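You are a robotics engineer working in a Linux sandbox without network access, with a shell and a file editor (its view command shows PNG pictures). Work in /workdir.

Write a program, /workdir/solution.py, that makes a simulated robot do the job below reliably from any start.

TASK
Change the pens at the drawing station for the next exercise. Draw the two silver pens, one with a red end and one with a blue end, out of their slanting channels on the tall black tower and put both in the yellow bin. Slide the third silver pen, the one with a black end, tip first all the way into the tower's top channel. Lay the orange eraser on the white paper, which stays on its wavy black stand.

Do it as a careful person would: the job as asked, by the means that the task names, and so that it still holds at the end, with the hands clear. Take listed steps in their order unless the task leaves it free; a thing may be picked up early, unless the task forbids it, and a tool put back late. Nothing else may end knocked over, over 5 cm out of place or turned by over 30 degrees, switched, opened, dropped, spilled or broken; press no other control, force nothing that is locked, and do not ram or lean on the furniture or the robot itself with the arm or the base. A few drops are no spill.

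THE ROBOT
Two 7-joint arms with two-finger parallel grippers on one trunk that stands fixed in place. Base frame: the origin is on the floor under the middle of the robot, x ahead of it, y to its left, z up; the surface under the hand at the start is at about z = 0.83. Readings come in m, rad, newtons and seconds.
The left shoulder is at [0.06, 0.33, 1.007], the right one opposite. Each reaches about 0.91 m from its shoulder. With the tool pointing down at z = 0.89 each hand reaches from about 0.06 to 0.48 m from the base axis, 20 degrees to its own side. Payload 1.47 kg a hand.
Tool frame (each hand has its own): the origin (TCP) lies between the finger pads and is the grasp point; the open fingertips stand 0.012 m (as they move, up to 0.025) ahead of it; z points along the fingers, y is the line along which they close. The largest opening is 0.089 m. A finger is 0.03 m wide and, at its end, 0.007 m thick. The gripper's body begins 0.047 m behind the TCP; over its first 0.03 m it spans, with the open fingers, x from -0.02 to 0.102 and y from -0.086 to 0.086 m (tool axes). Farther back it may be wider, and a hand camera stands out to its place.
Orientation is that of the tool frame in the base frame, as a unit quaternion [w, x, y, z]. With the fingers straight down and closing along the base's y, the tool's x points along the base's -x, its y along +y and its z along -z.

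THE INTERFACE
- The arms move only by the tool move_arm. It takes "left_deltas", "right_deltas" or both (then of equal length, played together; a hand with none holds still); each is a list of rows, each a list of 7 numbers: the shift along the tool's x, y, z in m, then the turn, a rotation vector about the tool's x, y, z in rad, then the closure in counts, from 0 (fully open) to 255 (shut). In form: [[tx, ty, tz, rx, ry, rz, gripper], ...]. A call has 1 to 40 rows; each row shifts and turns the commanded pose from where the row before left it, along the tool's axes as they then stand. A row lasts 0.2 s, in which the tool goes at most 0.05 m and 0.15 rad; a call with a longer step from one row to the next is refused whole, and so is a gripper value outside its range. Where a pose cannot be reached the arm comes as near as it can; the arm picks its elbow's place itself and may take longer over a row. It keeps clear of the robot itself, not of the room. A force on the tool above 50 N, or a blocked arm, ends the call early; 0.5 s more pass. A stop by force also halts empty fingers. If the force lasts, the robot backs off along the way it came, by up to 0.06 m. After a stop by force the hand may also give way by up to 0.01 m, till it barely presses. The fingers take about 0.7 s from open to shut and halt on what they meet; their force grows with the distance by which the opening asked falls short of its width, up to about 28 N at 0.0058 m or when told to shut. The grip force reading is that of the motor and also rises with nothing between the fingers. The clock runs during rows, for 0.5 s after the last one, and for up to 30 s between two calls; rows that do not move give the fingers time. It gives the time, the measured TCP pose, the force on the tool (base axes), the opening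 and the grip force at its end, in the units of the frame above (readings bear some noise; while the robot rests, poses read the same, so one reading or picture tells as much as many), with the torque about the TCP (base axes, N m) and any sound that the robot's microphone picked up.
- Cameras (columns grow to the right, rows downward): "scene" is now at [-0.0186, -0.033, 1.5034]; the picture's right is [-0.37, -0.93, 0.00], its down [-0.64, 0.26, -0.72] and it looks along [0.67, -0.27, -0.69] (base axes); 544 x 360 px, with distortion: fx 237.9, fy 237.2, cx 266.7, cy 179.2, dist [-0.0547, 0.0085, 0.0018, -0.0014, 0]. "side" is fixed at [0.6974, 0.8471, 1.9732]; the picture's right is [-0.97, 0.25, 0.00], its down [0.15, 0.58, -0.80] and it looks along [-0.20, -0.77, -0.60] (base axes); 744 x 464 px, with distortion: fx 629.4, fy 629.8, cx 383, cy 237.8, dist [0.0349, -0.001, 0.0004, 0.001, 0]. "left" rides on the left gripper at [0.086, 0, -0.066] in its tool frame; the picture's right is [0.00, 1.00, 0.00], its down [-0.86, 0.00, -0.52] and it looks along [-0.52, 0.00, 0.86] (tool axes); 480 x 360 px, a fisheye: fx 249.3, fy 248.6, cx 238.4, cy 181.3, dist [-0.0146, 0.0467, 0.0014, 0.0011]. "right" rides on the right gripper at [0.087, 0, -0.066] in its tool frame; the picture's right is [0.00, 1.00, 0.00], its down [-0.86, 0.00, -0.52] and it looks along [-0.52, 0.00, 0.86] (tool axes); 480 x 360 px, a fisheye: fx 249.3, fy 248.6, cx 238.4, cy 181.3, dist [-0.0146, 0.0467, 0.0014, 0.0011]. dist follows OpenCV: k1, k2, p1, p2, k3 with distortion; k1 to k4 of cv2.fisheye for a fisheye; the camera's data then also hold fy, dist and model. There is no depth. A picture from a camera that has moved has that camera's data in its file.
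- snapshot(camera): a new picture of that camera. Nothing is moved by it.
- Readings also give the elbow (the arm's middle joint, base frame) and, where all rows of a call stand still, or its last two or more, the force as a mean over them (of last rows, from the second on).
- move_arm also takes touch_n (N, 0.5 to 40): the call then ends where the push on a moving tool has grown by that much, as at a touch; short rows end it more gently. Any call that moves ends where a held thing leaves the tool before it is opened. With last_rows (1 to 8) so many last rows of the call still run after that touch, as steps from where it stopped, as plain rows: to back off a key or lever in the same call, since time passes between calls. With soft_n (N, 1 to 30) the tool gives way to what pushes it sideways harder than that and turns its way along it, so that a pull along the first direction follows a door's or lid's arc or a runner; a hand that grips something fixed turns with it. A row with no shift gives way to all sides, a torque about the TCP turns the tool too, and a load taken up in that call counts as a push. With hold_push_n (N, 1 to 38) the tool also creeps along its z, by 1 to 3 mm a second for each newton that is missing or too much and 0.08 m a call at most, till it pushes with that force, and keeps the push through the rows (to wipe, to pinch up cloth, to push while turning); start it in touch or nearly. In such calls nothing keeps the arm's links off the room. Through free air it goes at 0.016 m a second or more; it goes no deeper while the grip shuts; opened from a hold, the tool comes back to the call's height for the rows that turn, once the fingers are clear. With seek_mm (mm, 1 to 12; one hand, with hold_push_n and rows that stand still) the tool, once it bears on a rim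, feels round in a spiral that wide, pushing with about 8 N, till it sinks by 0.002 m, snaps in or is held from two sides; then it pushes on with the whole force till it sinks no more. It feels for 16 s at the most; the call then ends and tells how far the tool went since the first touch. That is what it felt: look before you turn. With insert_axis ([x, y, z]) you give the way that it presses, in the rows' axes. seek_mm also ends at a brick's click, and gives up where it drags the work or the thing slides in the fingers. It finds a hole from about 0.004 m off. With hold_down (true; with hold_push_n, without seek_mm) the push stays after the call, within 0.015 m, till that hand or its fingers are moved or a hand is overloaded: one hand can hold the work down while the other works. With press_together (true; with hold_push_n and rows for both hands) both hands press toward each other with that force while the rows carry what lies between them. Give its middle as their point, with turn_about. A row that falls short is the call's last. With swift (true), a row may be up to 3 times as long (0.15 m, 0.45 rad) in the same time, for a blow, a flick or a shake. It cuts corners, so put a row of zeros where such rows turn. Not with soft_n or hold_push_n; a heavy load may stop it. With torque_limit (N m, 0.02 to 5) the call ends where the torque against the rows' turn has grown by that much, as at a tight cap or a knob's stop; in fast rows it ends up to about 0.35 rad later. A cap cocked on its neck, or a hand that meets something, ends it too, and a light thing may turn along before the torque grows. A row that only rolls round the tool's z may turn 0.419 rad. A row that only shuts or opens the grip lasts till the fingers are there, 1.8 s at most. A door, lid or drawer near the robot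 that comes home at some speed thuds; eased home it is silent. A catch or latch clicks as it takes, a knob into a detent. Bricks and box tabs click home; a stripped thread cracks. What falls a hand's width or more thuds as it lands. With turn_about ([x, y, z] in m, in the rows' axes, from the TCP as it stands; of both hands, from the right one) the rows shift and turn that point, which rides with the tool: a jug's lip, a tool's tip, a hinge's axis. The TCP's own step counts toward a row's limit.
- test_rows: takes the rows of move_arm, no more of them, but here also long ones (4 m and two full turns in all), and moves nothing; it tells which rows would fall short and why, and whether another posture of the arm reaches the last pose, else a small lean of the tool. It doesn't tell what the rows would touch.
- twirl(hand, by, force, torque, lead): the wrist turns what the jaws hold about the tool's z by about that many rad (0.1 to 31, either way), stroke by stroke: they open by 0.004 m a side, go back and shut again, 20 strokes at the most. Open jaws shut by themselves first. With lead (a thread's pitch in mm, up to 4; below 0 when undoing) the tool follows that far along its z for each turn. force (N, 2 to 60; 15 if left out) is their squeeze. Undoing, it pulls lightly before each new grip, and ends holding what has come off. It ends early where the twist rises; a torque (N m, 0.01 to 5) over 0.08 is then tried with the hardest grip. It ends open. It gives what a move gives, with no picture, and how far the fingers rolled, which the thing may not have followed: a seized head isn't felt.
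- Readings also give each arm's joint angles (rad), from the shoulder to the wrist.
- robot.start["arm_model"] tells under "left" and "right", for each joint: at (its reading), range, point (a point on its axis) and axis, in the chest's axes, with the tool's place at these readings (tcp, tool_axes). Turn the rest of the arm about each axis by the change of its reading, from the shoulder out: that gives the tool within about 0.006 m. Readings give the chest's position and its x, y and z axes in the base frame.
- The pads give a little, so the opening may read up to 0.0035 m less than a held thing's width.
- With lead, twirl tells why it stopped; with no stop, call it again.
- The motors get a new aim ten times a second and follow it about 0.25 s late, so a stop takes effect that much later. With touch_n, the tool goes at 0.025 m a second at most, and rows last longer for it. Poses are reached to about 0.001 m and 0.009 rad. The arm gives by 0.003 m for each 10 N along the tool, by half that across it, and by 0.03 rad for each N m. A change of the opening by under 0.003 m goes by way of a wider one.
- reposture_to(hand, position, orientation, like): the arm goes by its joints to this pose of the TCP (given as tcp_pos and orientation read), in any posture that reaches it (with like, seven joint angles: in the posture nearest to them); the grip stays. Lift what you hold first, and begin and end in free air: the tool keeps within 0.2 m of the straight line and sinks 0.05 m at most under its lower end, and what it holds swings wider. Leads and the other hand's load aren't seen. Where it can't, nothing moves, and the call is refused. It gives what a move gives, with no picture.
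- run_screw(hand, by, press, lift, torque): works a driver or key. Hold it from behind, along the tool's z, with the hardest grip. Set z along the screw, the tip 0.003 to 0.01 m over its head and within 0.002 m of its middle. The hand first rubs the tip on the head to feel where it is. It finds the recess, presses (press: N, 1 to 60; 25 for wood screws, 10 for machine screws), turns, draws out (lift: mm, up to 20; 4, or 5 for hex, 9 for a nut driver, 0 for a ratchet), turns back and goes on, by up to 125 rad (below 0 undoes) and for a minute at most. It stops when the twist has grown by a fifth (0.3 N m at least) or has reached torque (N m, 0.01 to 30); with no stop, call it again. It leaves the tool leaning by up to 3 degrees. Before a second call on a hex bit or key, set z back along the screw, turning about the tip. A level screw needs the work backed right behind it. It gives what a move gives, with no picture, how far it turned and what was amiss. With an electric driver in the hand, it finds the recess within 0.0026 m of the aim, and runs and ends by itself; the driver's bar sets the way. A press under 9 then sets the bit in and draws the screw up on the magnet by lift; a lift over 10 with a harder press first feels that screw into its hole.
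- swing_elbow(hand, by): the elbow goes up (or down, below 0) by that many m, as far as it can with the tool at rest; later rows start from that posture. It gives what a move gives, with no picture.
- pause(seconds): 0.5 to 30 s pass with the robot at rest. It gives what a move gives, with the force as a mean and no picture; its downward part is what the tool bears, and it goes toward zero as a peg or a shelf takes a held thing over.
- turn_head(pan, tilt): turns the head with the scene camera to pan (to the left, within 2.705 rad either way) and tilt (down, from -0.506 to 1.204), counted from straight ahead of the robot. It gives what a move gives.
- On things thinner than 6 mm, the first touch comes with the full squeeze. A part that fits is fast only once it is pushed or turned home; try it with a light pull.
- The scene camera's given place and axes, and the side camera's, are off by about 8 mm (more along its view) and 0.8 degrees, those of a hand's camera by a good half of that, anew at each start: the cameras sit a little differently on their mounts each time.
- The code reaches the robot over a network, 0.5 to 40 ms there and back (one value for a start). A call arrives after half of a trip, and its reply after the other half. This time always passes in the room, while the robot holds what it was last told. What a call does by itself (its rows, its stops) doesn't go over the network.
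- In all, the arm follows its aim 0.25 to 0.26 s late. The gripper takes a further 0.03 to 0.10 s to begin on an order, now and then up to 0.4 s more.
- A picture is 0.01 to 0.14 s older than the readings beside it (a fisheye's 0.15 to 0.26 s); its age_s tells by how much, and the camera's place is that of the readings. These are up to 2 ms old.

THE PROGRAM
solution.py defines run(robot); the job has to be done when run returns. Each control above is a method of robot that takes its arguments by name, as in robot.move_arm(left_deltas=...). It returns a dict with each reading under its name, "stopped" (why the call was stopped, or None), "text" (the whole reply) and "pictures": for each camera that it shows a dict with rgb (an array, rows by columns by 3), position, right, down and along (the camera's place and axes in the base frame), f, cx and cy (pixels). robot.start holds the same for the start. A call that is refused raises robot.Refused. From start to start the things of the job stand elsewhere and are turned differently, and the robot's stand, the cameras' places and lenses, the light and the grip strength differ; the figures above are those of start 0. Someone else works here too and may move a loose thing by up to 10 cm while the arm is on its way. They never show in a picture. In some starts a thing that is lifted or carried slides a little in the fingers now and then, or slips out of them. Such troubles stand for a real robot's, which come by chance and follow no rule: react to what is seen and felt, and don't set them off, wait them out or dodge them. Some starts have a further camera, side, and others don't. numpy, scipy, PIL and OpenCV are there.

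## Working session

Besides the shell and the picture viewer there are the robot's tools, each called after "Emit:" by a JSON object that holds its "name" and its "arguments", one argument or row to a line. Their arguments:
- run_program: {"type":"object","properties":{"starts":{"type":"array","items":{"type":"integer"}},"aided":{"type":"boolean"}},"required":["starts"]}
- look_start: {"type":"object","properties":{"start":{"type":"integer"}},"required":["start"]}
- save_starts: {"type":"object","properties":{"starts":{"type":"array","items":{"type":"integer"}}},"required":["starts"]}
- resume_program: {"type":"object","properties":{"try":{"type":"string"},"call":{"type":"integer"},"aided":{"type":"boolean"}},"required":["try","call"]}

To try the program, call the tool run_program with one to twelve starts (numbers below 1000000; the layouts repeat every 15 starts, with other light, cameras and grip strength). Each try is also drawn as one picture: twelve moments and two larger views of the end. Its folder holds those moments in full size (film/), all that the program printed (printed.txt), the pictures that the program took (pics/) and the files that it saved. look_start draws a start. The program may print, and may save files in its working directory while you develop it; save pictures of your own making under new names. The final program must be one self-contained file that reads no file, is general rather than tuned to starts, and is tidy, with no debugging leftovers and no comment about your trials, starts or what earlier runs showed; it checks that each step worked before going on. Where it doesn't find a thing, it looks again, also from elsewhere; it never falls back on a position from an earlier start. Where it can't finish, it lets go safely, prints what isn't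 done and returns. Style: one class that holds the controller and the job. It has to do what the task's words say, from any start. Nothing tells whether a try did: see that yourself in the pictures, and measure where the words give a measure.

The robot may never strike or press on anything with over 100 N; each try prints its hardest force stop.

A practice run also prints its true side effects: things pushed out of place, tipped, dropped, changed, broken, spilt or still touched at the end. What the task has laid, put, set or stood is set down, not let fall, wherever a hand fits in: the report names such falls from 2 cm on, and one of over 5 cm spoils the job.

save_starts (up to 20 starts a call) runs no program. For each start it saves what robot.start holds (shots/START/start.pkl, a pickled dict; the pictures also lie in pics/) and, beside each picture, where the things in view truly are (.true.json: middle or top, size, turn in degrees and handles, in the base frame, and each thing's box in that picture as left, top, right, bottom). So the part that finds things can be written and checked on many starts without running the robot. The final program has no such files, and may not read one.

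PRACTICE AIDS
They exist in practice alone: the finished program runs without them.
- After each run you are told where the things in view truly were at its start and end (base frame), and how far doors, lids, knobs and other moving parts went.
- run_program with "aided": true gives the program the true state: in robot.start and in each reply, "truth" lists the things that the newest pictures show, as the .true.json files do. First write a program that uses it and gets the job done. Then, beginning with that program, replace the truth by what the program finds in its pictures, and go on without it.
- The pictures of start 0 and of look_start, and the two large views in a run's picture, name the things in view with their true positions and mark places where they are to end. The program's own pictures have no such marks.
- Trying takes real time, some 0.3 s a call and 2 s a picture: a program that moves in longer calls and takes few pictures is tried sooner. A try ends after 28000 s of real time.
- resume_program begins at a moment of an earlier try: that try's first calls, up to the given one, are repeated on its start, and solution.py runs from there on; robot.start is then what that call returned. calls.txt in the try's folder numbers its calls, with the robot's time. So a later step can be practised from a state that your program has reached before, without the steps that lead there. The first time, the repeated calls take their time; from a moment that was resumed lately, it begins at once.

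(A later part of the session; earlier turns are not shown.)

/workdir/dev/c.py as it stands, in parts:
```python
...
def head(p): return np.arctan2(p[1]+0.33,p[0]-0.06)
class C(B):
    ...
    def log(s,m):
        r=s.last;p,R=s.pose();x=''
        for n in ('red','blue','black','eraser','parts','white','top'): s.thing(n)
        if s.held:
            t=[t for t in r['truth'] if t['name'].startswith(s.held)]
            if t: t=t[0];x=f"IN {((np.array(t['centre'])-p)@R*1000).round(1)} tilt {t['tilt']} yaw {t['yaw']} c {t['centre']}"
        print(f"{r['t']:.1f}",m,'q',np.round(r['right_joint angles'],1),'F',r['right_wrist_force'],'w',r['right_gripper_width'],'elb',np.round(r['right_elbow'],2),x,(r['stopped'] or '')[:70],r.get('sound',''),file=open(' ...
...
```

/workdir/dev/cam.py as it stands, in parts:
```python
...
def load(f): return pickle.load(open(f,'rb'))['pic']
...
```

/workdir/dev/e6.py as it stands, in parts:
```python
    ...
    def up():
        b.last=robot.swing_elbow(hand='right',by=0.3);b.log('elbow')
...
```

View /tmp/m.png

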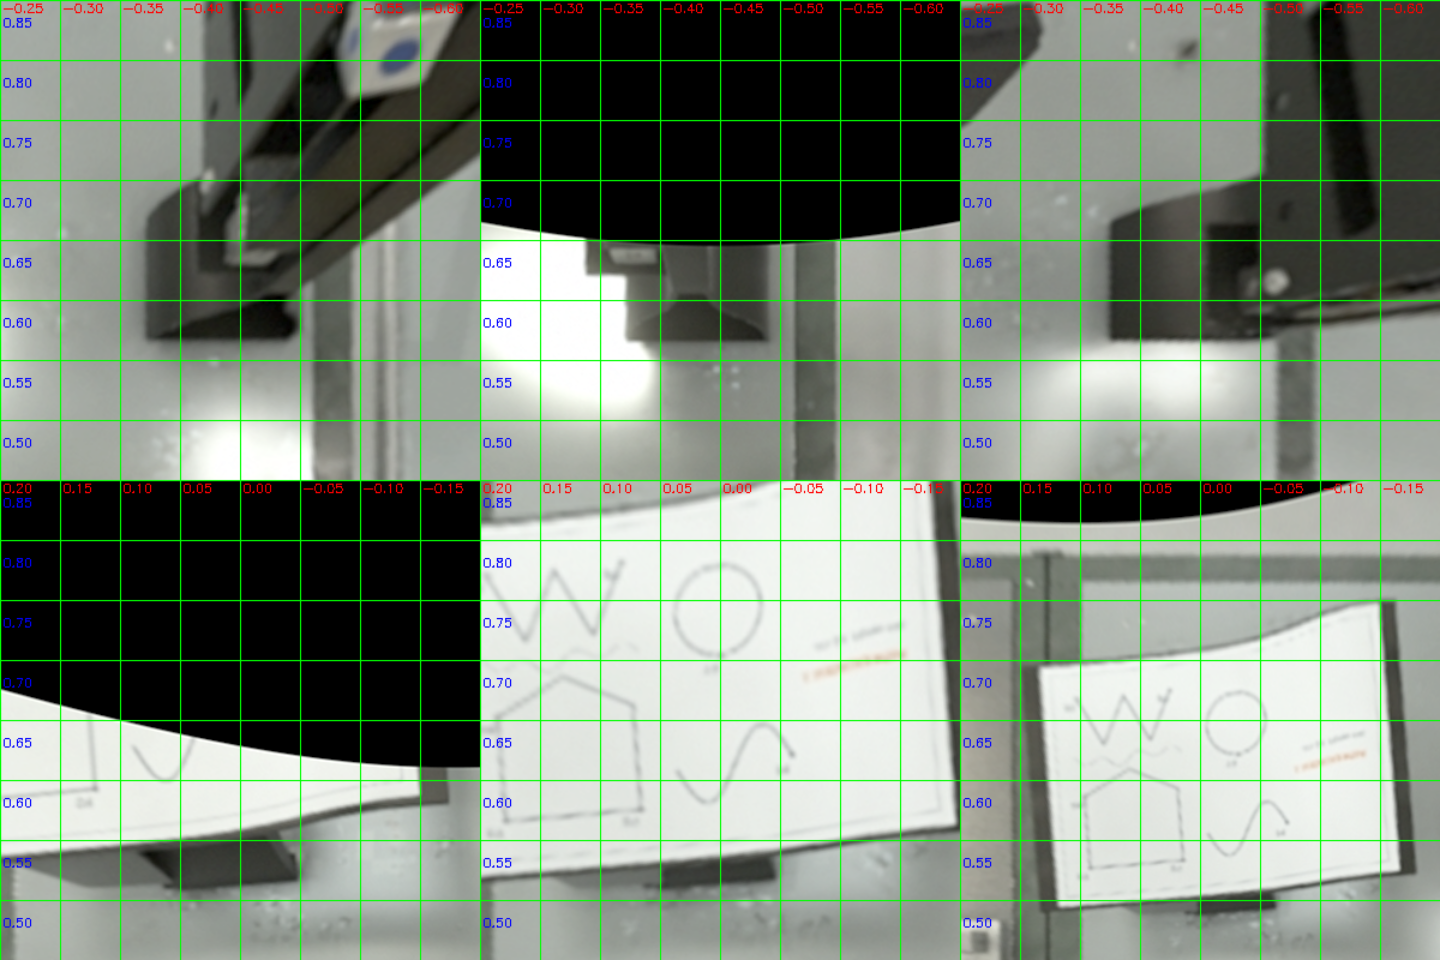

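```bash
mkdir -p /workdir/dev && cd /workdir/dev && cat > part1.py <<'E'
"""Change the pens at the drawing station and lay the eraser on the paper.

The right arm does the job and its hand camera finds everything. Lengths are in metres and
angles in degrees unless they are said to be otherwise. A pose is a pair (position, axes).
"""
import itertools

import cv2
import numpy as np
from scipy import ndimage
from scipy.optimize import least_squares
from scipy.spatial.transform import Rotation

UP = np.array([0.0, 0.0, 1.0])

# The robot.
SHOULDER = np.array([0.06, -0.33, 1.007])
ARM_REACH = 0.635
WRIST_BEHIND_TCP = 0.247
WRIST_ASIDE = 0.076
FULL_OPENING = 0.089
FINGERTIP = 0.024
NOMINAL_TABLE = 0.83
CARRY_HEIGHT = 0.25

# A pen, measured from the end face of its square head.
PEN_LENGTH = 0.165
PEN_HEAD = 0.020
PEN_SHAFT = 0.016
PEN_RINGS = 0.1206
PEN_RING_GAP = 0.0052
PEN_SHAFT_GRIP = 0.041

# The tower, in its own axes: x points into the channels, and the origin is where the end face
# of a pen lies when it is all the way in the top channel. A channel is (seat, slope).
CHANNELS = {"top": (np.array([0.0, 0.0, 0.0]), 21.0),
            "middle": (np.array([-0.0005, 0.0, -0.0649]), 16.0)}
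CHANNEL_MOUTH = 0.027
TOWER_SCREWS = np.array([[0.0310, 0.0146, -0.0445], [0.1902, 0.0146, -0.0627],
                         [0.0296, 0.0146, -0.1760]])
TOWER_ORIGIN_HEIGHT = 0.3864
TOWER_BOXES = [((0.0, -0.018, -0.08), (0.03, 0.018, 0.02)),
               ((0.02, -0.085, -0.40), (0.12, 0.0, 0.35)),
               ((0.02, -0.018, -0.20), (0.21, 0.018, 0.02)),
               ((0.018, -0.13, -0.40), (0.12, 0.0, -0.34)),
               ((0.02, -0.08, 0.24), (0.17, 0.26, 0.35)),
               ((0.09, 0.17, 0.16), (0.15, 0.23, 0.35))]

# The bin: half its length and width, its height, and the height of its low wall at +x.
BIN_SIZE = (0.114, 0.0725, 0.125, 0.065)
BIN_FLOOR = 0.004

ERASER_SIZE = (0.062, 0.022, 0.012)
ERASER_SLEEVE = 0.040
PAPER_SIZE = (0.21, 0.297)
PAPER_HEIGHT = 0.14


class PenChanger:
    """The controller of the right arm and the job that it does."""

    def __init__(self, robot):
        self.robot = robot
        self.state = robot.start
        self.opening = FULL_OPENING
        self.mount = np.zeros(6)
        self.table = NOMINAL_TABLE
        self.tower = None
        self.pens_in_tower = {}
        self.places = {}
        self.cargo = None

    # ------------------------------------------------------------------ geometry

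    @staticmethod
    def turn(axis, degrees):
        return Rotation.from_euler(axis, degrees, degrees=True).as_matrix()

    @staticmethod
    def bearing(vector):
        return np.degrees(np.arctan2(vector[1], vector[0]))

    @staticmethod
    def nearest_angle(angle, reference):
        return reference + (angle - reference + 180) % 360 - 180

    def downward(self, yaw, lean=0.0, roll=0.0):
        """Axes with z down and x along yaw; a lean swings z out toward x."""
        flipped = np.diag([1.0, -1.0, -1.0])
        return self.turn("z", yaw) @ flipped @ self.turn("x", roll) @ self.turn("y", lean)

    def yaw_of(self, axes):
        """The part of a turn away from downward(0) that is about the vertical."""
        quaternion = Rotation.from_matrix(axes @ self.downward(0).T).as_quat()
        return self.nearest_angle(2 * np.degrees(np.arctan2(quaternion[2], quaternion[3])), 0)

    def by_tower(self, *offset):
        return self.tower[0] + self.tower[1] @ offset

    def channel_pose(self, channel):
        """The seat of a channel, with axes that have x into it and z toward its far wall."""
        seat, slope = CHANNELS[channel]
        return self.by_tower(*seat), self.tower[1] @ self.turn("y", slope) @ self.turn("x", 90)

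    # ------------------------------------------------------------------ arm and gripper

    def command(self, control, **arguments):
        self.state = getattr(self.robot, control)(**arguments)

    def pose(self):
        w, x, y, z = self.state["right_orientation"]
        return np.array(self.state["right_tcp_pos"]), Rotation.from_quat([x, y, z, w]).as_matrix()

    def is_at(self, position, axes):
        here, here_axes = self.pose()
        return (np.linalg.norm(here - position) < 0.008
                and Rotation.from_matrix(here_axes.T @ axes).magnitude() < 0.05)

    def closure(self):
        return 255 * (1 - self.opening / FULL_OPENING)

    def grip(self, opening):
        self.opening = opening
        self.command("move_arm", right_deltas=[[0, 0, 0, 0, 0, 0, self.closure()]])

    def holds(self):
        return self.opening == 0 and self.state["right_gripper_width"] > 0.006

    def path(self, start, goal, wrist_turn, step):
        """Poses along a straight line that keep the last joint from winding past its end."""
        first = self.nearest_angle(self.yaw_of(start[1]), self.bearing(start[0] - SHOULDER) - wrist_turn)
        last = self.nearest_angle(self.yaw_of(goal[1]), self.bearing(goal[0] - SHOULDER))
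        if abs(self.nearest_angle(last - first, 0)) < 17:
            last = self.nearest_angle(last, first)
        upright = self.turn("z", -first) @ start[1]
        swing = Rotation.from_matrix(upright.T @ self.turn("z", -last) @ goal[1]).as_rotvec()
        angle = np.linalg.norm(swing) + np.radians(abs(last - first))
        count = int(np.ceil(max(1, np.linalg.norm(goal[0] - start[0]) / step, angle / 0.14)))
        return [(start[0] + share * (goal[0] - start[0]),
                 self.turn("z", first + share * (last - first)) @ upright
                 @ Rotation.from_rotvec(share * swing).as_matrix())
                for share in np.linspace(0, 1, count + 1)]

    def path_to(self, goal, step=0.04):
        return self.path(self.pose(), goal, np.degrees(self.state["right_joint angles"][6]), step)

    def move(self, position, axes=None, step=0.04, **guard):
        """Go straight to a pose; tells whether the hand got there unhindered."""
        axes = self.pose()[1] if axes is None else axes
        for _ in range(2):
            poses = self.path_to((position, axes), step)
            rows = [[*(a[1].T @ (b[0] - a[0])).tolist(),
                     *Rotation.from_matrix(a[1].T @ b[1]).as_rotvec().tolist(), self.closure()]
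                    for a, b in zip(poses, poses[1:])]
            for first in range(0, len(rows), 40):
                self.command("move_arm", right_deltas=rows[first:first + 40], **guard)
                if self.state["stopped"]:
                    break
            if "left the tool" not in (self.state["stopped"] or "") or self.cargo:
                break
        return not self.state["stopped"] and self.is_at(position, axes)

    def touched(self):
        return "force" in (self.state["stopped"] or "")

    def settle(self, position, axes):
        """Take out the small error that a longer move leaves."""
        for _ in range(2):
            if np.linalg.norm(self.pose()[0] - position) > 0.0008:
                self.move(position, axes, touch_n=8)

    def back_away(self, distance):
        position, axes = self.pose()
        self.move(position - distance * axes[:, 2], step=0.025)

    def rise(self):
        position = self.pose()[0]
        if position[2] < self.table + CARRY_HEIGHT - 0.01:
            self.move(np.r_[position[:2], self.table + CARRY_HEIGHT])

    def raise_elbow(self):
        try:
            self.command("swing_elbow", hand="right", by=0.3)
        except self.robot.Refused:
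            pass

    def check_cargo(self):
        if self.cargo and not self.holds():
            name, self.cargo = self.cargo["name"], None
            raise RuntimeError(f"the {name} slipped out of the fingers")

    def reach(self, position, axes):
        """Go to a pose in free air, with the elbow up."""
        for _ in range(3):
            arrived = self.move(position, axes)
            self.check_cargo()
            if self.touched():
                raise RuntimeError("the hand met something on its way")
            if not arrived or self.state["right_elbow"][2] < SHOULDER[2] + 0.26:
                self.raise_elbow()
            if arrived:
                return
        raise RuntimeError("the arm does not reach a pose")

    def travel(self, position, axes):
        """Go to a pose in free air, round by the open side of the tower where that is safer."""
        self.rise()
        here, goal = self.pose(), (position, axes)
        routes = [[goal]]
        if self.tower:
            back = self.by_tower(-0.21, 0.05, -0.05)
            routes += [[(here[0], axes), goal], [(position, here[1]), goal], [(back, axes), goal],
                       [(back, here[1]), (back, axes), goal]]
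        wrist_turn = np.degrees(self.state["right_joint angles"][6])
        margins = []
        for route in routes:
            poses = self.path(here, route[0], wrist_turn, 0.04)
            for start, end in zip(route, route[1:]):
                poses += self.path(start, end, 0, 0.04)
            ends = min(0.03, self.margin([here, goal]))
            margins.append(min(self.margin(poses) - ends, -0.005))
            if margins[-1] == -0.005:
                break
        for waypoint in routes[int(np.argmax(margins))]:
            self.reach(*waypoint)

    # ------------------------------------------------------------------ room for the hand

    def hand_balls(self, opening):
        """The hand and the wrist as rows of (x, y, z, radius) in the tool's axes."""
        half = opening / 2
        balls = [(x, half + 0.004, 0.018, 0.005) for x in (-0.01, 0.01)]
        balls += [(x, half + 0.007, z, 0.007) for x in (-0.008, 0.008) for z in (0.0, -0.02)]
        balls += [(0, half + 0.02, -0.04, 0.013), (0, 0.9 * half + 0.031, -0.065, 0.014),
                  (0, 0.015, -0.11, 0.038), (0, 0.01, -0.15, 0.042), (0, 0, -0.2, 0.05),
                  (0, 0, -0.26, 0.06), (0.045, 0, -0.08, 0.025), (0.085, 0, -0.07, 0.025)]
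        return np.vstack([balls, np.array(balls) * [1, -1, 1, 1]])

    def obstacles(self, but):
        """Boxes (pose, lower corner, upper corner) round everything that has been found."""
        boxes = [(self.tower, *box) for box in TOWER_BOXES] if self.tower else []
        for name, place in self.places.items():
            if name == "bin":
                x, y, high, low = BIN_SIZE
                corners = [((-x, -y, -high), (x, 0.004 - y, 0)), ((-x, y - 0.004, -high), (x, y, 0)),
                           ((-x, -y, -high), (0.004 - x, y, 0)), ((x - 0.004, -y, -low), (x, y, 0)),
                           ((-x, -y, -high), (0.012 - x, y, 0.02 - high))]
            elif name == "paper":
                corners = [((-0.115, -0.165, -0.03), (0.115, 0.165, 0.025)),
                           ((-0.105, -0.06, 0), (0.105, 0.06, PAPER_HEIGHT))]
            else:
                half = np.array(ERASER_SIZE if name == "eraser" else (PEN_LENGTH, PEN_HEAD, PEN_HEAD)) / 2
                corners = [(-half, half)]
            if name != but:
                boxes += [(place, *box) for box in corners]
        return boxes

    def margin(self, poses, opening=None, but=None):
        """The least room that the hand and its load have at these poses, or that the arm has to spare."""
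        balls = self.hand_balls(opening or self.state["right_gripper_width"])
        if self.cargo:
            centre, axes = self.cargo["pose"]
            along = np.linspace(-1, 1, 9) * (self.cargo["length"] / 2 - 0.008)
            balls = np.vstack([balls, np.c_[centre + np.outer(along, axes[:, 0]), np.full(9, 0.008)]])
        points = np.array([position + balls[:, :3] @ axes.T for position, axes in poses])
        least = min(self.spare_reach(*pose) for pose in poses)
        for (origin, axes), lower, upper in self.obstacles(but):
            local = (points - origin) @ axes
            outside = np.maximum(np.subtract(lower, local), local - upper)
            distance = np.linalg.norm(np.maximum(outside, 0), axis=2) + np.minimum(outside.max(axis=2), 0)
            least = min(least, (distance - balls[:, 3]).min())
        return least

    @staticmethod
    def spare_reach(position, axes):
        wrist = position - WRIST_BEHIND_TCP * axes[:, 2] - SHOULDER
        along = wrist @ axes[:, 2]
        across = np.linalg.norm(wrist - along * axes[:, 2]) - WRIST_ASIDE
        return ARM_REACH + 0.01 - np.hypot(along, across)

    def approach(self, position, axes, slanting):
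        """The poses (overhead, near, there) on the way down to a pose by the table."""
        near = position - 0.11 * (axes[:, 2] if slanting else -UP)
        overhead = np.r_[near[:2], max(near[2], self.table + CARRY_HEIGHT)]
        return [(overhead, axes), (near, axes), (position, axes)]

    def best_option(self, options, opening, slanting, but=None):
        """Of options (cost, pose, ...), the cheapest once tight room and a wound wrist are counted in."""
        best, best_cost = None, np.inf
        for option in sorted(options, key=lambda option: option[0]):
            cost, (position, axes) = option[:2]
            if cost >= best_cost:
                break
            overhead, near, there = (pose[0] for pose in self.approach(position, axes, slanting))
            line = np.vstack([np.linspace(overhead, near, 7), np.linspace(near, there, 9)])
            room = self.margin([(point, axes) for point in line], opening, but)
            winding = abs(self.nearest_angle(self.yaw_of(axes) - self.bearing(position - SHOULDER), 0))
            cost += 400 * max(0, 0.008 - room) + 2000 * max(0, -room) + max(0, winding - 150) / 2
            if room > -0.012 and cost < best_cost:
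                best, best_cost = option, cost
        if best is None:
            raise RuntimeError("there is no room for the hand")
        return best

E
cat > part2.py <<'E'
    # ------------------------------------------------------------------ the hand camera

    def look(self):
        """A picture taken at rest, with its colour cast taken out."""
        self.command("pause", seconds=0.5)
        return self.develop(self.robot.snapshot(camera="right")["pictures"]["right"])

    @staticmethod
    def develop(picture):
        rgb = picture["rgb"].astype(np.float32)
        grey = rgb.mean(axis=2)
        plain = (grey > 40) & (grey < 235) & (np.ptp(rgb, axis=2) < 0.35 * grey)
        if plain.any():
            rgb /= np.median(rgb[plain] / grey[plain, None], axis=0)
        red, green, blue = np.moveaxis(rgb, 2, 0)
        total = red + green + blue + 60
        axes = Rotation.from_matrix(np.c_[picture["right"], picture["down"], picture["along"]])
        return {"position": np.array(picture["position"]), "axes": axes.as_matrix(),
                "lens": np.array([[picture["f"], 0, picture["cx"]], [0, picture["fy"], picture["cy"]],
                                  [0, 0, 1]]),
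                "dist": np.array(picture["dist"], float), "grey": grey, "white": rgb.min(axis=2),
                "red": (red - green - np.abs(green - blue)) / total,
                "blue": (blue - np.maximum(red, green)) / total,
                "yellow": (green - blue - np.maximum(red - green, 0) / 2) / total,
                "orange": np.minimum(1.5 * (red - green) - 0.5 * (green - blue), 3 * (green - blue)) / total}

    def eye(self, view):
        """The camera's pose, corrected for how it sits on its mount."""
        return (view["position"] + view["axes"] @ self.mount[:3],
                view["axes"] @ Rotation.from_rotvec(self.mount[3:]).as_matrix())

    def project(self, view, points):
        position, axes = self.eye(view)
        local = (np.asarray(points) - position) @ axes
        radius = np.linalg.norm(local[..., :2], axis=-1) + 1e-12
        angle = np.arctan2(radius, local[..., 2])
        bent = angle * np.polyval([*view["dist"][::-1], 1], np.minimum(angle, 1.4) ** 2)
        return local[..., :2] * (bent / radius)[..., None] * np.diag(view["lens"])[:2] + view["lens"][:2, 2]

    def ray(self, view, pixel):
        flat = cv2.fisheye.undistortPoints(np.array([[pixel[:2]]], float), view["lens"], view["dist"])
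        position, axes = self.eye(view)
        return position, axes @ [*flat[0, 0], 1]

    def at_height(self, view, pixel, height):
        position, direction = self.ray(view, pixel)
        return position + direction * (height - position[2]) / direction[2]

    def sample(self, view, layer, points):
        """A layer of the picture where these points show in it; NaN where they don't."""
        pixels = self.project(view, points)
        return ndimage.map_coordinates(view[layer], [pixels[..., 1], pixels[..., 0]], order=1, cval=np.nan)

    @staticmethod
    def level_grid(centre, half_size, step):
        """Points on a level square; the first index runs along y and the second along x."""
        x, y = np.meshgrid(*2 * [np.arange(-half_size, half_size + step / 2, step)])
        return np.stack([x, y, 0 * x], axis=-1) + centre

    @staticmethod
    def coloured_spots(view, colour):
        """Rows of (column, row, area) of the small red or blue patches in a picture."""
        tint = cv2.GaussianBlur(view[colour], (0, 0), 0.7)
        labels, _ = ndimage.label(tint > (0.07 if colour == "red" else 0.04))
        spots = []
        for number, box in enumerate(ndimage.find_objects(labels), 1):
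            values = tint[box] * (labels[box] == number)
            weights = np.clip(values / values.max() - 0.35, 0, 0.3) / 0.3
            if 4 <= weights.sum() <= 600:
                row, column = ndimage.center_of_mass(weights)
                spots.append((box[1].start + column, box[0].start + row, weights.sum()))
        return np.reshape(spots, (-1, 3))

    @staticmethod
    def bright_studs(view):
        """The middles of small bright discs on a dark ground."""
        grey = cv2.resize(view["grey"], None, fx=2, fy=2, interpolation=cv2.INTER_CUBIC)
        ground = ndimage.grey_opening(cv2.GaussianBlur(grey, (0, 0), 1), size=45)
        mask = ndimage.binary_fill_holes((grey > ground + 45) & (ground < 120))
        _, _, stats, middles = cv2.connectedComponentsWithStats(mask.astype(np.uint8))
        width, height, area = stats[:, 2:].T
        discs = ((area > 25) & (area < 1500) & (area > 0.55 * width * height)
                 & (np.maximum(width, height) < 2.2 * np.minimum(width, height)))
        return (middles[discs] - 0.5) / 2

    # ------------------------------------------------------------------ finding the tower

    def spot_pen_ends(self, view):
        """The red and blue end dots, one over the other: (place of the upper, {channel: (colour, pixel)})."""
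        best, best_area = None, 0
        spots = {colour: self.coloured_spots(view, colour) for colour in ("red", "blue")}
        height = self.table + TOWER_ORIGIN_HEIGHT
        for upper, lower in itertools.permutations(spots):
            for high, low in itertools.product(spots[upper], spots[lower]):
                place = self.at_height(view, high, height)
                under = self.at_height(view, low, height + CHANNELS["middle"][0][2])
                sight = place - self.eye(view)[0]
                size = np.sqrt(max(high[2], low[2])) * np.linalg.norm(sight) / view["lens"][0, 0]
                area = high[2] * low[2]
                if (sight @ view["axes"][:, 2] > 0 and np.linalg.norm(sight) < 0.6 and 0.004 < size < 0.016
                        and np.linalg.norm((place - under)[:2]) < 0.025 and area > best_area):
                    best, best_area = (place, {"top": (upper, high[:2]), "middle": (lower, low[:2])}), area
        return best

    def fit_tower(self, sightings):
        """Fit the tower's pose and the camera's mount to sightings (view, tower point, pixel).

        A pen has some play across its channel, so each end dot gets an offset of its own.
        Returns the largest error in pixels.
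        """
        def errors(values):
            self.mount = values[:6].copy()
            self.tower = values[6:9].copy(), self.turn("z", np.degrees(values[9]))
            misses = []
            for view, point, pixel in sightings:
                play = sum(offset for offset, (seat, _) in zip(values[10:], CHANNELS.values()) if point is seat)
                misses.append(self.project(view, self.by_tower(*point + [0, play, 0])) - pixel)
            return np.r_[np.ravel(misses) / 0.35, values[:6] / 0.005, values[9] / 0.3, values[10:] / 0.002]

        guess = np.r_[self.mount, self.tower[0], np.radians(self.bearing(self.tower[1][:, 0])), 0, 0]
        fit = least_squares(errors, guess, x_scale=0.001)
        return 0.35 * np.abs(errors(fit.x)[:2 * len(sightings)]).max()

    def spot_screws(self, view, gate, yaws):
        """Sightings of the screws on the tower's side, for the best of some further turns of the tower."""
        studs = self.bright_studs(view)
        best, best_miss = [], np.inf
        for yaw in yaws if len(studs) else ():
            pixels = self.project(view, self.tower[0] + TOWER_SCREWS @ (self.turn("z", yaw) @ self.tower[1]).T)
            misses = np.linalg.norm(pixels[:, None] - studs, axis=2)
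            total = np.minimum(misses.min(axis=1), gate).sum()
            if total < best_miss:
                best_miss = total
                best = [(view, screw, studs[miss.argmin()])
                        for screw, miss in zip(TOWER_SCREWS, misses) if miss.min() < gate]
        return best

    def measure_tower(self, shift):
        """Look at the tower from in front, at a slant and from the side; tells whether the views agree."""
        sightings = []
        for offset, yaw, lean in (((-0.11, 0.025, -0.02), -15, 55), ((-0.06, 0.095, -0.04), -45, 63)):
            self.reach(self.by_tower(*offset + shift), self.tower[1] @ self.downward(yaw, lean))
            view = self.look()
            ends = self.spot_pen_ends(view)
            if ends is None:
                return False
            self.tower = ends[0], self.tower[1]
            self.pens_in_tower = {f"{colour} pen": channel for channel, (colour, _) in ends[1].items()}
            sightings += [(view, CHANNELS[channel][0], pixel) for channel, (_, pixel) in ends[1].items()]
        self.fit_tower(sightings)
        screws = self.spot_screws(view, 12, range(-25, 26))
        if len(screws) < 2 or self.fit_tower(sightings + screws) > 2:
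            return False
        self.reach(self.by_tower(*(-0.03, 0.08, -0.01) + shift), self.channel_pose("top")[1])
        side_screws = self.spot_screws(self.look(), 30, [0])
        return bool(side_screws) and self.fit_tower(sightings + screws + side_screws) < 2

    def find_tower(self):
        self.reach(np.array([0.33, -0.30, max(1.28, self.pose()[0][2])]), self.downward(0))
        looks = [(0.36, -0.30, -25), (0.34, -0.42, -10), (0.36, -0.18, -10), (0.30, -0.45, -45), (0.30, -0.15, 20)]
        shifts = [(0, 0, 0), (-0.015, 0.01, 0.012), (-0.02, 0.015, -0.012)]
        for (x, y, yaw), shift in zip(2 * looks, itertools.cycle(shifts)):
            self.mount, self.tower = np.zeros(6), None
            self.reach(np.array([x, y, self.table + 0.47]), self.downward(yaw, 57))
            ends = self.spot_pen_ends(self.look())
            if ends is not None:
                self.tower = ends[0], np.eye(3)
                if self.measure_tower(np.array(shift)):
                    self.table = self.tower[0][2] - TOWER_ORIGIN_HEIGHT
                    return
        self.tower = None
        raise RuntimeError("the tower with its two pens was not found")

    # ------------------------------------------------------------------ finding the other things

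    def spot_bin(self, view):
        """The bin's pose, from fitting its outline to the yellow in a picture."""
        eye, step = self.eye(view)[0], 0.003
        grid = self.level_grid(np.r_[eye[:2], self.table], 0.6, step)
        yellow = self.sample(view, "yellow", grid) > 0.13
        known = (self.sample(view, "grey", grid) > 55) & (self.project(view, grid)[..., 1] < 320)
        labels, count = ndimage.label(ndimage.binary_opening(yellow, iterations=2))
        sizes = np.bincount(labels.ravel())[1:]
        if count == 0 or sizes.max() * step ** 2 < 0.012:
            return None
        yellow &= ndimage.binary_dilation(np.isin(labels, 1 + np.flatnonzero(sizes > 0.1 * sizes.max())), iterations=3)
        votes = np.where(yellow, 1, -known.astype(np.float32)).astype(np.float32)
        x, y, high, low = BIN_SIZE
        floor = np.array([(x, y, 0), (-x, y, 0), (-x, -y, 0), (x, -y, 0)])
        faces = np.array([floor] + [[a, b, b + UP * height, a + UP * height] for a, b, height
                                    in zip(floor, np.roll(floor, -1, axis=0), (high, high, high, low))])

        def agreement(values):
            corners = faces @ self.turn("z", values[2]).T + [*values[:2], self.table]
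            shadow = eye[:2] + (corners - eye)[..., :2] * (self.table - eye[2]) / (corners - eye)[..., 2:]
            outline = np.zeros(votes.shape, np.uint8)
            for face in (shadow - grid[0, 0, :2]) / step:
                cv2.fillConvexPoly(outline, np.round(16 * face).astype(np.int32), 1, shift=4)
            return cv2.mean(votes, outline)[0] * cv2.countNonZero(outline) / yellow.sum()

        def climb(values, strides):
            score = agreement(values)
            for stride in strides:
                moves = np.vstack([np.eye(3), -np.eye(3)]) * [stride, stride, 400 * stride]
                while True:
                    scores = [agreement(values + move) for move in moves]
                    if max(scores) <= score:
                        break
                    score, values = max(scores), values + moves[np.argmax(scores)]
            return score, values

        middle = eye[:2] + (grid[yellow].mean(axis=0) - eye)[:2] * (1 - high / 2 / (eye[2] - self.table))
        rough = sorted((climb(np.r_[middle, yaw], (0.02, 0.008)) for yaw in range(0, 360, 30)), key=lambda fit: -fit[0])
        fits = [climb(values + [0, 0, flip], (0.004, 0.002, 0.001)) for _, values in rough[:2] for flip in (0, 180)]
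        score, values = max(fits, key=lambda fit: fit[0])
        return (np.r_[values[:2], self.table], self.downward(values[2])) if score > 0.85 else None

    def head_dots(self, view, colour, centre, radius):
        """Places round a centre, at its height, that look like the dot on a pen's head."""
        step = 0.001
        grid = self.level_grid(centre, radius, step)
        layers = {name: cv2.GaussianBlur(self.sample(view, name, grid), (0, 0), 1) for name in ("grey", "red", "blue")}
        mark = -np.log(layers["grey"] + 15) if colour == "black" else 5 * layers[colour]
        around = [np.roll(mark, (round(6.5 * np.cos(a)), round(6.5 * np.sin(a))), (0, 1)) for a in np.arange(8) * np.pi / 4]
        contrast = np.nan_to_num(mark - np.sort(around, axis=0)[-2])
        if colour == "black":
            contrast[~((layers["red"] < 0.04) & (layers["blue"] < 0.03))] = 0
        peaks = (contrast == ndimage.maximum_filter(contrast, 9)) & (contrast > 0.15)
        dots = []
        for row, column in sorted(np.argwhere(peaks), key=lambda peak: -contrast[tuple(peak)])[:30]:
            window = np.s_[max(row - 4, 0):row + 5, max(column - 4, 0):column + 5]
            weights = np.nan_to_num(np.maximum(mark[window] - mark[row, column] + contrast[row, column] / 2, 0))
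            dots.append((np.tensordot(weights, grid[window]) / weights.sum(), contrast[row, column]))
        return dots

    def shaft_scores(self, view, dot, yaws):
        """How well a shaft shows beside a head's dot in each direction, and how sharp its edges are."""
        along, across = np.linspace(0.018, 0.118, 24), np.linspace(-0.02, 0.02, 27)
        cos, sin = np.cos(np.radians(yaws))[:, None, None], np.sin(np.radians(yaws))[:, None, None]
        x, y = along[:, None] * cos - across * sin, along[:, None] * sin + across * cos
        strips = np.log(self.sample(view, "grey", np.stack([x, y, 0 * x - 0.011], axis=-1) + dot) + 15)
        slopes = np.nan_to_num(strips[..., 2:] - strips[..., :-2])
        edges = np.abs(np.median(slopes.reshape(len(yaws), 3, 8, -1), axis=2))
        offset = across[1:-1]
        left, right = (edges[..., (side * offset > 0.002) & (side * offset < 0.0105)].max(axis=2) for side in (1, -1))
        outside = edges[..., np.abs(offset) > 0.014].mean(axis=2)
        return (np.sqrt(left * right) - outside).min(axis=1), (slopes.mean(axis=1) ** 2).sum(axis=1)

    def spot_pen(self, view, name, centre, radius):
        """The pose of a pen that lies flat within a radius of a centre."""
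        best, best_score = None, 0.06
        yaws = np.arange(0, 360, 3.0)
        for dot, contrast in self.head_dots(view, name.split()[0], np.r_[centre[:2], self.table + 0.021], radius):
            scores = self.shaft_scores(view, dot, yaws)[0]
            score = scores.max() * min(contrast, 0.6)
            if score > best_score:
                best, best_score = (dot, yaws[scores.argmax()]), score
        if best is None:
            return None
        dot, yaws = best[0], best[1] + np.arange(-4, 4.1, 0.25)
        axes = self.downward(yaws[self.shaft_scores(view, dot, yaws)[1].argmax()])
        return dot + axes @ [(PEN_LENGTH - PEN_HEAD) / 2, 0, 0.012], axes

    def spot_eraser(self, view, centre, radius):
        """The pose of the eraser, if it lies on a surface at the height of a centre, within a radius."""
        step = 0.001
        grid = self.level_grid(centre + UP * ERASER_SIZE[2], radius, step)
        orange = cv2.GaussianBlur(np.nan_to_num(self.sample(view, "orange", grid)), (0, 0), 1.5)
        best, best_miss = None, 1
        for level in (0.04, 0.07, 0.11):
            mask = cv2.morphologyEx((orange > level).astype(np.uint8), cv2.MORPH_CLOSE, np.ones((5, 5)))
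            for contour in cv2.findContours(mask, cv2.RETR_EXTERNAL, cv2.CHAIN_APPROX_NONE)[0]:
                middle, sides, angle = cv2.minAreaRect(contour)
                length, width = step * max(sides), step * min(sides)
                fill = cv2.contourArea(contour) / max(sides[0] * sides[1], 1)
                miss = max(abs(length - ERASER_SLEEVE) / 0.012, abs(width - ERASER_SIZE[1]) / 0.012, (1 - fill) / 0.3)
                if miss < best_miss:
                    best, best_miss = (middle, angle + 90 * (sides[1] > sides[0])), miss
        if best is None:
            return None
        sleeve, axes = grid[0, 0] + step * np.r_[best[0], 0], self.downward(best[1])
        ends = [np.nan_to_num(self.sample(view, "white", sleeve + np.outer(way * np.linspace(0.025, 0.037, 7), axes[:, 0]))).mean()
                for way in (1, -1)]
        toward_bare_end = np.clip(10 * (ends[0] - ends[1]) / (sum(ends) + 1), -1, 1)
        return sleeve + axes @ [0.008 * toward_bare_end, 0, ERASER_SIZE[2] / 2], axes

    def spot_paper(self, view):
        """The pose of the paper: a white patch of its size at the stand's height."""
        step = 0.003
        grid = self.level_grid(np.r_[self.eye(view)[0][:2], self.table + PAPER_HEIGHT], 0.6, step)
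        white = ndimage.grey_closing(np.nan_to_num(self.sample(view, "white", grid)), size=3)
        best, best_miss = None, 1
        for level in range(100, 250, 8):
            mask = cv2.morphologyEx((white > level).astype(np.uint8), cv2.MORPH_OPEN, np.ones((9, 9)))
            for contour in cv2.findContours(mask, cv2.RETR_EXTERNAL, cv2.CHAIN_APPROX_SIMPLE)[0]:
                middle, sides, angle = cv2.minAreaRect(contour)
                fill = cv2.contourArea(contour) / max(sides[0] * sides[1], 1)
                miss = max(*np.abs(step * np.sort(sides) - PAPER_SIZE) / 0.05, (1 - fill) / 0.2)
                if miss < best_miss:
                    best, best_miss = (middle, angle + 90 * (sides[0] > sides[1])), miss
        return best and (grid[0, 0] + step * np.r_[best[0], 0], self.downward(best[1]))

E
cat > off.py <<'E'
import sys,pickle,time,numpy as np,cv2
np.set_printoptions(precision=3,suppress=True,linewidth=170)
import os
src=''.join(open(f'/workdir/dev/part{k}.py').read() for k in (1,2,3) if os.path.exists(f'/workdir/dev/part{k}.py'))
G={};exec(compile(src,'sol','exec'),G);globals().update({k:v for k,v in G.items() if not k.startswith('__')})
class Rb: start={'right_gripper_width':0.089}
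OFF={0:(0,0),2:(.1,-.15),3:(.1,-.1),5:(.05,-.15),8:(.05,-.05),9:(.1,0),10:(.05,-.05),11:(.1,-.1),13:(.1,-.1),14:(.05,-.1)}
M,C,obs=pickle.load(open('/workdir/dev/ba1.pkl','rb'))
def mk(s=None):
    P=PenChanger(Rb)
    if s is not None: P.mount=C[s];P.tower=np.array([.5484+OFF[s][0],-.363+OFF[s][1],1.2164]),np.eye(3)
    return P
def ld(f):
    d=pickle.load(open(f,'rb'));return PenChanger.develop(d['pic']),{t['name'].split()[0]:t for t in d['truth'] or []},d
def ang(a,m=360): return (a+m/2)%m-m/2
E
cat > ot1.py <<'E'
from off import *
for s in OFF:
    P=mk(s);out=[]
    for v in['t0','p0','p1','v0','v1','b0']:
        V,T,_=ld(f'../runs/008_start{s}/{v}.pkl');t0=time.time();b=P.spot_bin(V)
        if 'parts' in T: tr=T['parts']
        out.append(v+' '+('None' if b is None else f"{(b[0]-tr['centre'])[:2]*1e3//1} {ang(P.bearing(b[1][:,0])-tr['yaw']+90):.0f}"))
    print(s,' | '.join(out),round(time.time()-t0,2))
for s in OFF:
    P=mk(s);out=[]
    for v in['t0','p0','p1','v0']:
        V,T,_=ld(f'../runs/008_start{s}/{v}.pkl');t0=time.time();b=P.spot_paper(V)
        if 'white' in T: tr=T['white']
        out.append(v+' '+('None' if b is None else f"{(b[0]-tr['centre'])[:2]*1e3//1} {ang(P.bearing(b[1][:,0]),180):.0f}"))
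    print(s,' | '.join(out),round(time.time()-t0,2))
for s in OFF:
    P=mk(s);out=[];tr=None
    for v in['t0','p0','p1','v0','v1','k1','e0']:
        V,T,_=ld(f'../runs/008_start{s}/{v}.pkl');t0=time.time();b=P.spot_eraser(V,np.r_[V['position'][:2],0.83],0.4)
        if 'eraser' in T: tr=T['eraser']
        out.append(v+' '+('None' if b is None else f"{(b[0]-tr['centre'])[:2]*1e3//1} {ang(P.bearing(b[1][:,0])-tr['yaw'],180):.0f}"))
    print(s,' | '.join(out),round(time.time()-t0,2))
for s in OFF:
    P=mk(s);out=[];tr=None
    for v in['t0','p0','p1','v0','v1','k1','e0']:
        V,T,_=ld(f'../runs/008_start{s}/{v}.pkl');t0=time.time();b=P.spot_pen(V,'black pen',V['position'],0.35)
        if 'black' in T: tr=T['black']
        out.append(v+' '+('None' if b is None else f"{(b[0]-tr['centre'])[:2]*1e3//1} {ang(P.bearing(b[1][:,0])-90):.0f}"))
    print(s,' | '.join(out),round(time.time()-t0,2))
E
python3 ot1.py | sed 's/\. / /g; s/\.\]/]/g; s/\[ */[/g; s/  */ /g'
```

```text
0 t0 None | p0 None | p1 [35 -50] 90 | v0 [2 2] -3 | v1 [1 3] -0 | b0 [3 0] 0 0.8
2 t0 None | p0 [-5 6] -1 | p1 [0 -6] -1 | v0 [2 -14] -5 | v1 None | b0 [-2 0] -0 0.74
3 t0 None | p0 None | p1 None | v0 [37 -35] -180 | v1 None | b0 None 0.76
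5 t0 [1 2] -0 | p0 [-1 -14] -2 | p1 [-2 -12] 178 | v0 [-1 -13] -1 | v1 None | b0 [1 -1] 0 0.78
8 t0 [0 -2] 0 | p0 None | p1 [1 5] 0 | v0 [2 5] -0 | v1 None | b0 [1 0] -1 0.78
9 t0 None | p0 None | p1 None | v0 None | v1 None | b0 [-1 0] -1 0.76
10 t0 None | p0 None | p1 None | v0 [-3 -20] 179 | v1 None | b0 [-1 -2] 1 0.96
11 t0 None | p0 None | p1 [-7 -5] -1 | v0 [-1 -9] -1 | v1 [0 -2] 0 | b0 None 0.48
13 t0 None | p0 None | p1 [-6 0] -0 | v0 [2 -7] -1 | v1 None | b0 [-2 -1] 0 0.74
14 t0 [-2 0] -1 | p0 [-3 1] -1 | p1 [-16 -29] -1 | v0 [-5 -8] -0 | v1 [-1 -1] -1 | b0 [1 0] -1 0.56
0 t0 [8 -1] 6 | p0 [9 -1] 5 | p1 [9 -4] 5 | v0 None 0.05
2 t0 [7 -1] 6 | p0 [5 -3] 5 | p1 None | v0 None 0.06
3 t0 [11 -2] 6 | p0 [-1 -4] 6 | p1 [9 -7] 5 | v0 None 0.06
5 t0 [8 -6] 6 | p0 [10 -7] 5 | p1 [9 -11] 7 | v0 None 0.05
8 t0 [8 -3] 5 | p0 [7 -3] 5 | p1 [7 -5] 6 | v0 None 0.07
9 t0 [11 -3] 5 | p0 [-5 -4] 5 | p1 [5 -7] 6 | v0 None 0.07
10 t0 [8 -1] 5 | p0 [10 -3] 4 | p1 [6 -6] 6 | v0 None 0.07
11 t0 [11 -6] 4 | p0 [-3 -7] 8 | p1 [11 -10] 8 | v0 None 0.06
13 t0 [11 -5] 4 | p0 [-7 -8] 7 | p1 None | v0 None 0.06
14 t0 [8 -4] 5 | p0 [8 -6] 5 | p1 None | v0 None 0.07
0 t0 None | p0 None | p1 [4 -2] 1 | v0 [5 -14] 0 | v1 None | k1 [5 -17] 83 | e0 [2 -2] 0 0.16
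2 t0 [1 6] -1 | p0 [-1 5] -1 | p1 [-2 6] 1 | v0 [-3 4] -1 | v1 [1 0] -1 | k1 [-4 1] -1 | e0 [-1 3] -1 0.19
3 t0 None | p0 [3 1] -1 | p1 [3 2] -0 | v0 [3 0] 1 | v1 [3 -5] -1 | k1 None | e0 [3 1] 0 0.23
5 t0 [2 -4] -0 | p0 [5 -7] 1 | p1 [10 -16] -0 | v0 [10 -16] -0 | v1 [2 -5] -0 | k1 [2 -2] 1 | e0 [1 -3] 0 0.15
8 t0 [6 4] 6 | p0 [-2 1] 1 | p1 [-4 5] -0 | v0 [-5 3] -1 | v1 None | k1 None | e0 [-2 2] -0 0.24
9 t0 None | p0 [-1 1] 1 | p1 [0 2] 0 | v0 [-1 1] 1 | v1 None | k1 None | e0 [0 3] -0 0.2
10 t0 [2 3] 1 | p0 [1 3] 1 | p1 None | v0 [1 4] -0 | v1 [3 0] -0 | k1 [15 13] -1 | e0 [2 2] 1 0.22
11 t0 [0 1] 2 | p0 [1 2] 2 | p1 [-5 9] 1 | v0 [1 3] 2 | v1 [0 0] -1 | k1 [-8 18] -0 | e0 [0 2] 2 0.22
13 t0 [-2 -1] -1 | p0 [-2 -1] 0 | p1 [-3 1] 1 | v0 [-2 -1] 0 | v1 [0 -6] 0 | k1 [-2 0] 0 | e0 [-2 0] 0 0.18
14 t0 [2 -2] -1 | p0 [2 -2] 1 | p1 [2 1] -1 | v0 [2 -2] 0 | v1 [2 -5] 2 | k1 [2 -1] 1 | e0 [2 -2] 0 0.16
0 t0 [412 -292] -107 | p0 [-131 -209] 0 | p1 [-132 36] 5 | v0 [285 -456] -151 | v1 [-171 -294] -97 | k1 [1 2] -1 | e0 [-130 -128] -1 1.34
2 t0 [228 78] 13 | p0 [212 94] 10 | p1 [63 385] 90 | v0 [-1 3] -1 | v1 [-1 0] -0 | k1 [-3 1] -1 | e0 [0 3] -1 1.32
3 t0 [231 102] 13 | p0 [225 78] 13 | p1 [153 333] 90 | v0 [0 1] 0 | v1 [-112 -541] 160 | k1 [-368 -225] 129 | e0 [0 2] -0 1.33
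5 t0 [215 68] 13 | p0 [205 69] 10 | p1 [83 333] 90 | v0 [240 -332] -155 | v1 [-355 -517] 123 | k1 [-128 -194] -28 | e0 [0 -2] -0 1.21
8 t0 [220 91] 13 | p0 [0 0] 0 | p1 [-172 -104] 8 | v0 [2 0] -1 | v1 [2 -2] -0 | k1 [0 2] -0 | e0 [0 1] 0 1.21
9 t0 [42 109] -138 | p0 [1 -1] -0 | p1 [213 102] 10 | v0 [0 -1] 0 | v1 [1 -3] 0 | k1 [1 0] -0 | e0 [-380 511] 44 1.2
10 t0 [0 1] -0 | p0 [203 101] 12 | p1 [196 57] 10 | v0 [-1 1] 0 | v1 [72 -173] -90 | k1 [-1 0] -1 | e0 [-132 70] 0 1.39
11 t0 [236 84] 13 | p0 [234 63] 13 | p1 [67 380] 90 | v0 [-50 323] -88 | v1 [-111 -545] 162 | k1 [2 0] -1 | e0 [0 -2] 0 1.17
13 t0 [232 93] 13 | p0 [224 89] 12 | p1 [31 332] 89 | v0 [150 -251] 30 | v1 [-111 -537] 162 | k1 [0 1] -0 | e0 [0 -1] -0 1.06
14 t0 [-191 -181] 178 | p0 [204 91] 10 | p1 [-361 475] 52 | v0 [1 -2] -1 | v1 [-87 -547] 158 | k1 [0 -3] -1 | e0 [0 -2] -0 1.05
```

```bash
cd /workdir/dev; cat > ot2.py <<'E'
from off import *
ims=[]
for s,v in[(3,'v1'),(9,'v1'),(13,'v1'),(11,'b0'),(5,'v0')]:
    V,T,d=ld(f'../runs/008_start{s}/{v}.pkl');rgb=d['pic']['rgb']
    r,g,b=np.moveaxis(rgb.astype(float),2,0)
    y=cv2.applyColorMap(np.clip(V['yellow']/0.3*255,0,255).astype(np.uint8),cv2.COLORMAP_JET)
    y2=cv2.applyColorMap(np.clip((g-b)/(g+b+20)/0.7*255,0,255).astype(np.uint8),cv2.COLORMAP_JET)
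    ims.append(np.vstack([rgb[...,::-1],y,y2]))
cv2.imwrite('/tmp/m.png',cv2.resize(np.hstack(ims),None,fx=0.7,fy=0.7))
E
python3 ot2.py
```

```text
(no output)
```

View /tmp/m.png

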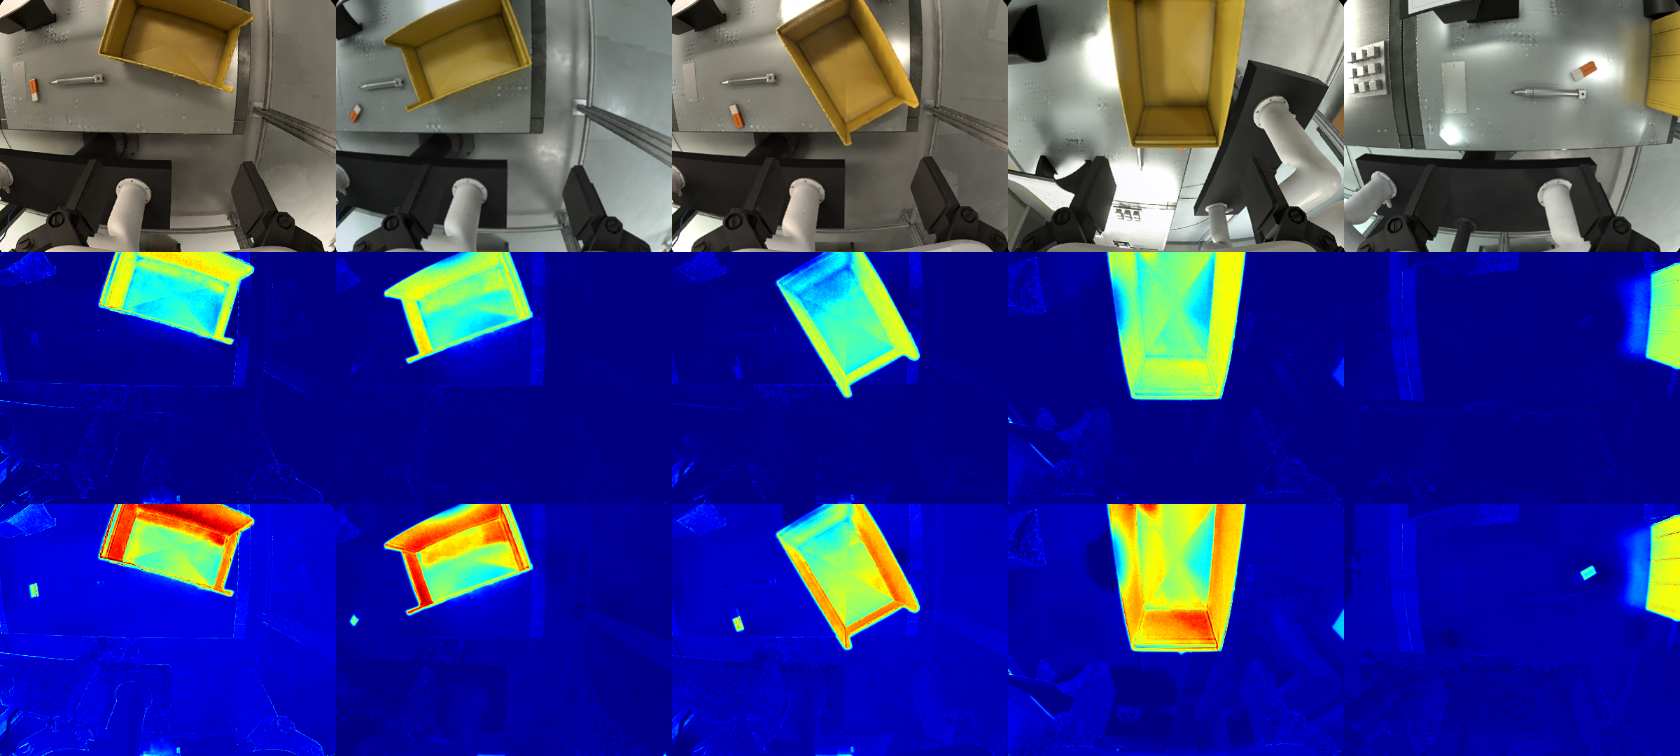

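```bash
cd /workdir/dev; cat > ot3.py <<'E'
from off import *
rows=[]
for s in OFF:
    P=mk(s);ims=[]
    for v in['t0','p0','p1','v0','v1','k1','e0']:
        V,T,_=ld(f'../runs/008_start{s}/{v}.pkl')
        if 'black' in T: tr=T['black']
        c=np.array(tr['centre']);c[2]=0.843
        a,b=np.meshgrid(np.arange(-0.12,0.11,0.001),np.arange(-0.03,0.03,0.001))
        ims.append(np.nan_to_num(P.sample(V,'grey',np.stack([b,a,0*a],-1)+c)))
    rows.append(np.hstack(ims))
cv2.imwrite('/tmp/m.png',cv2.resize(np.vstack(rows),None,fx=1.2,fy=1.2,interpolation=cv2.INTER_CUBIC))
E
python3 ot3.py
```

```text
[ WARN:0@5.044] global loadsave.cpp:1063 imwrite_ Unsupported depth image for selected encoder is fallbacked to CV_8U.
```

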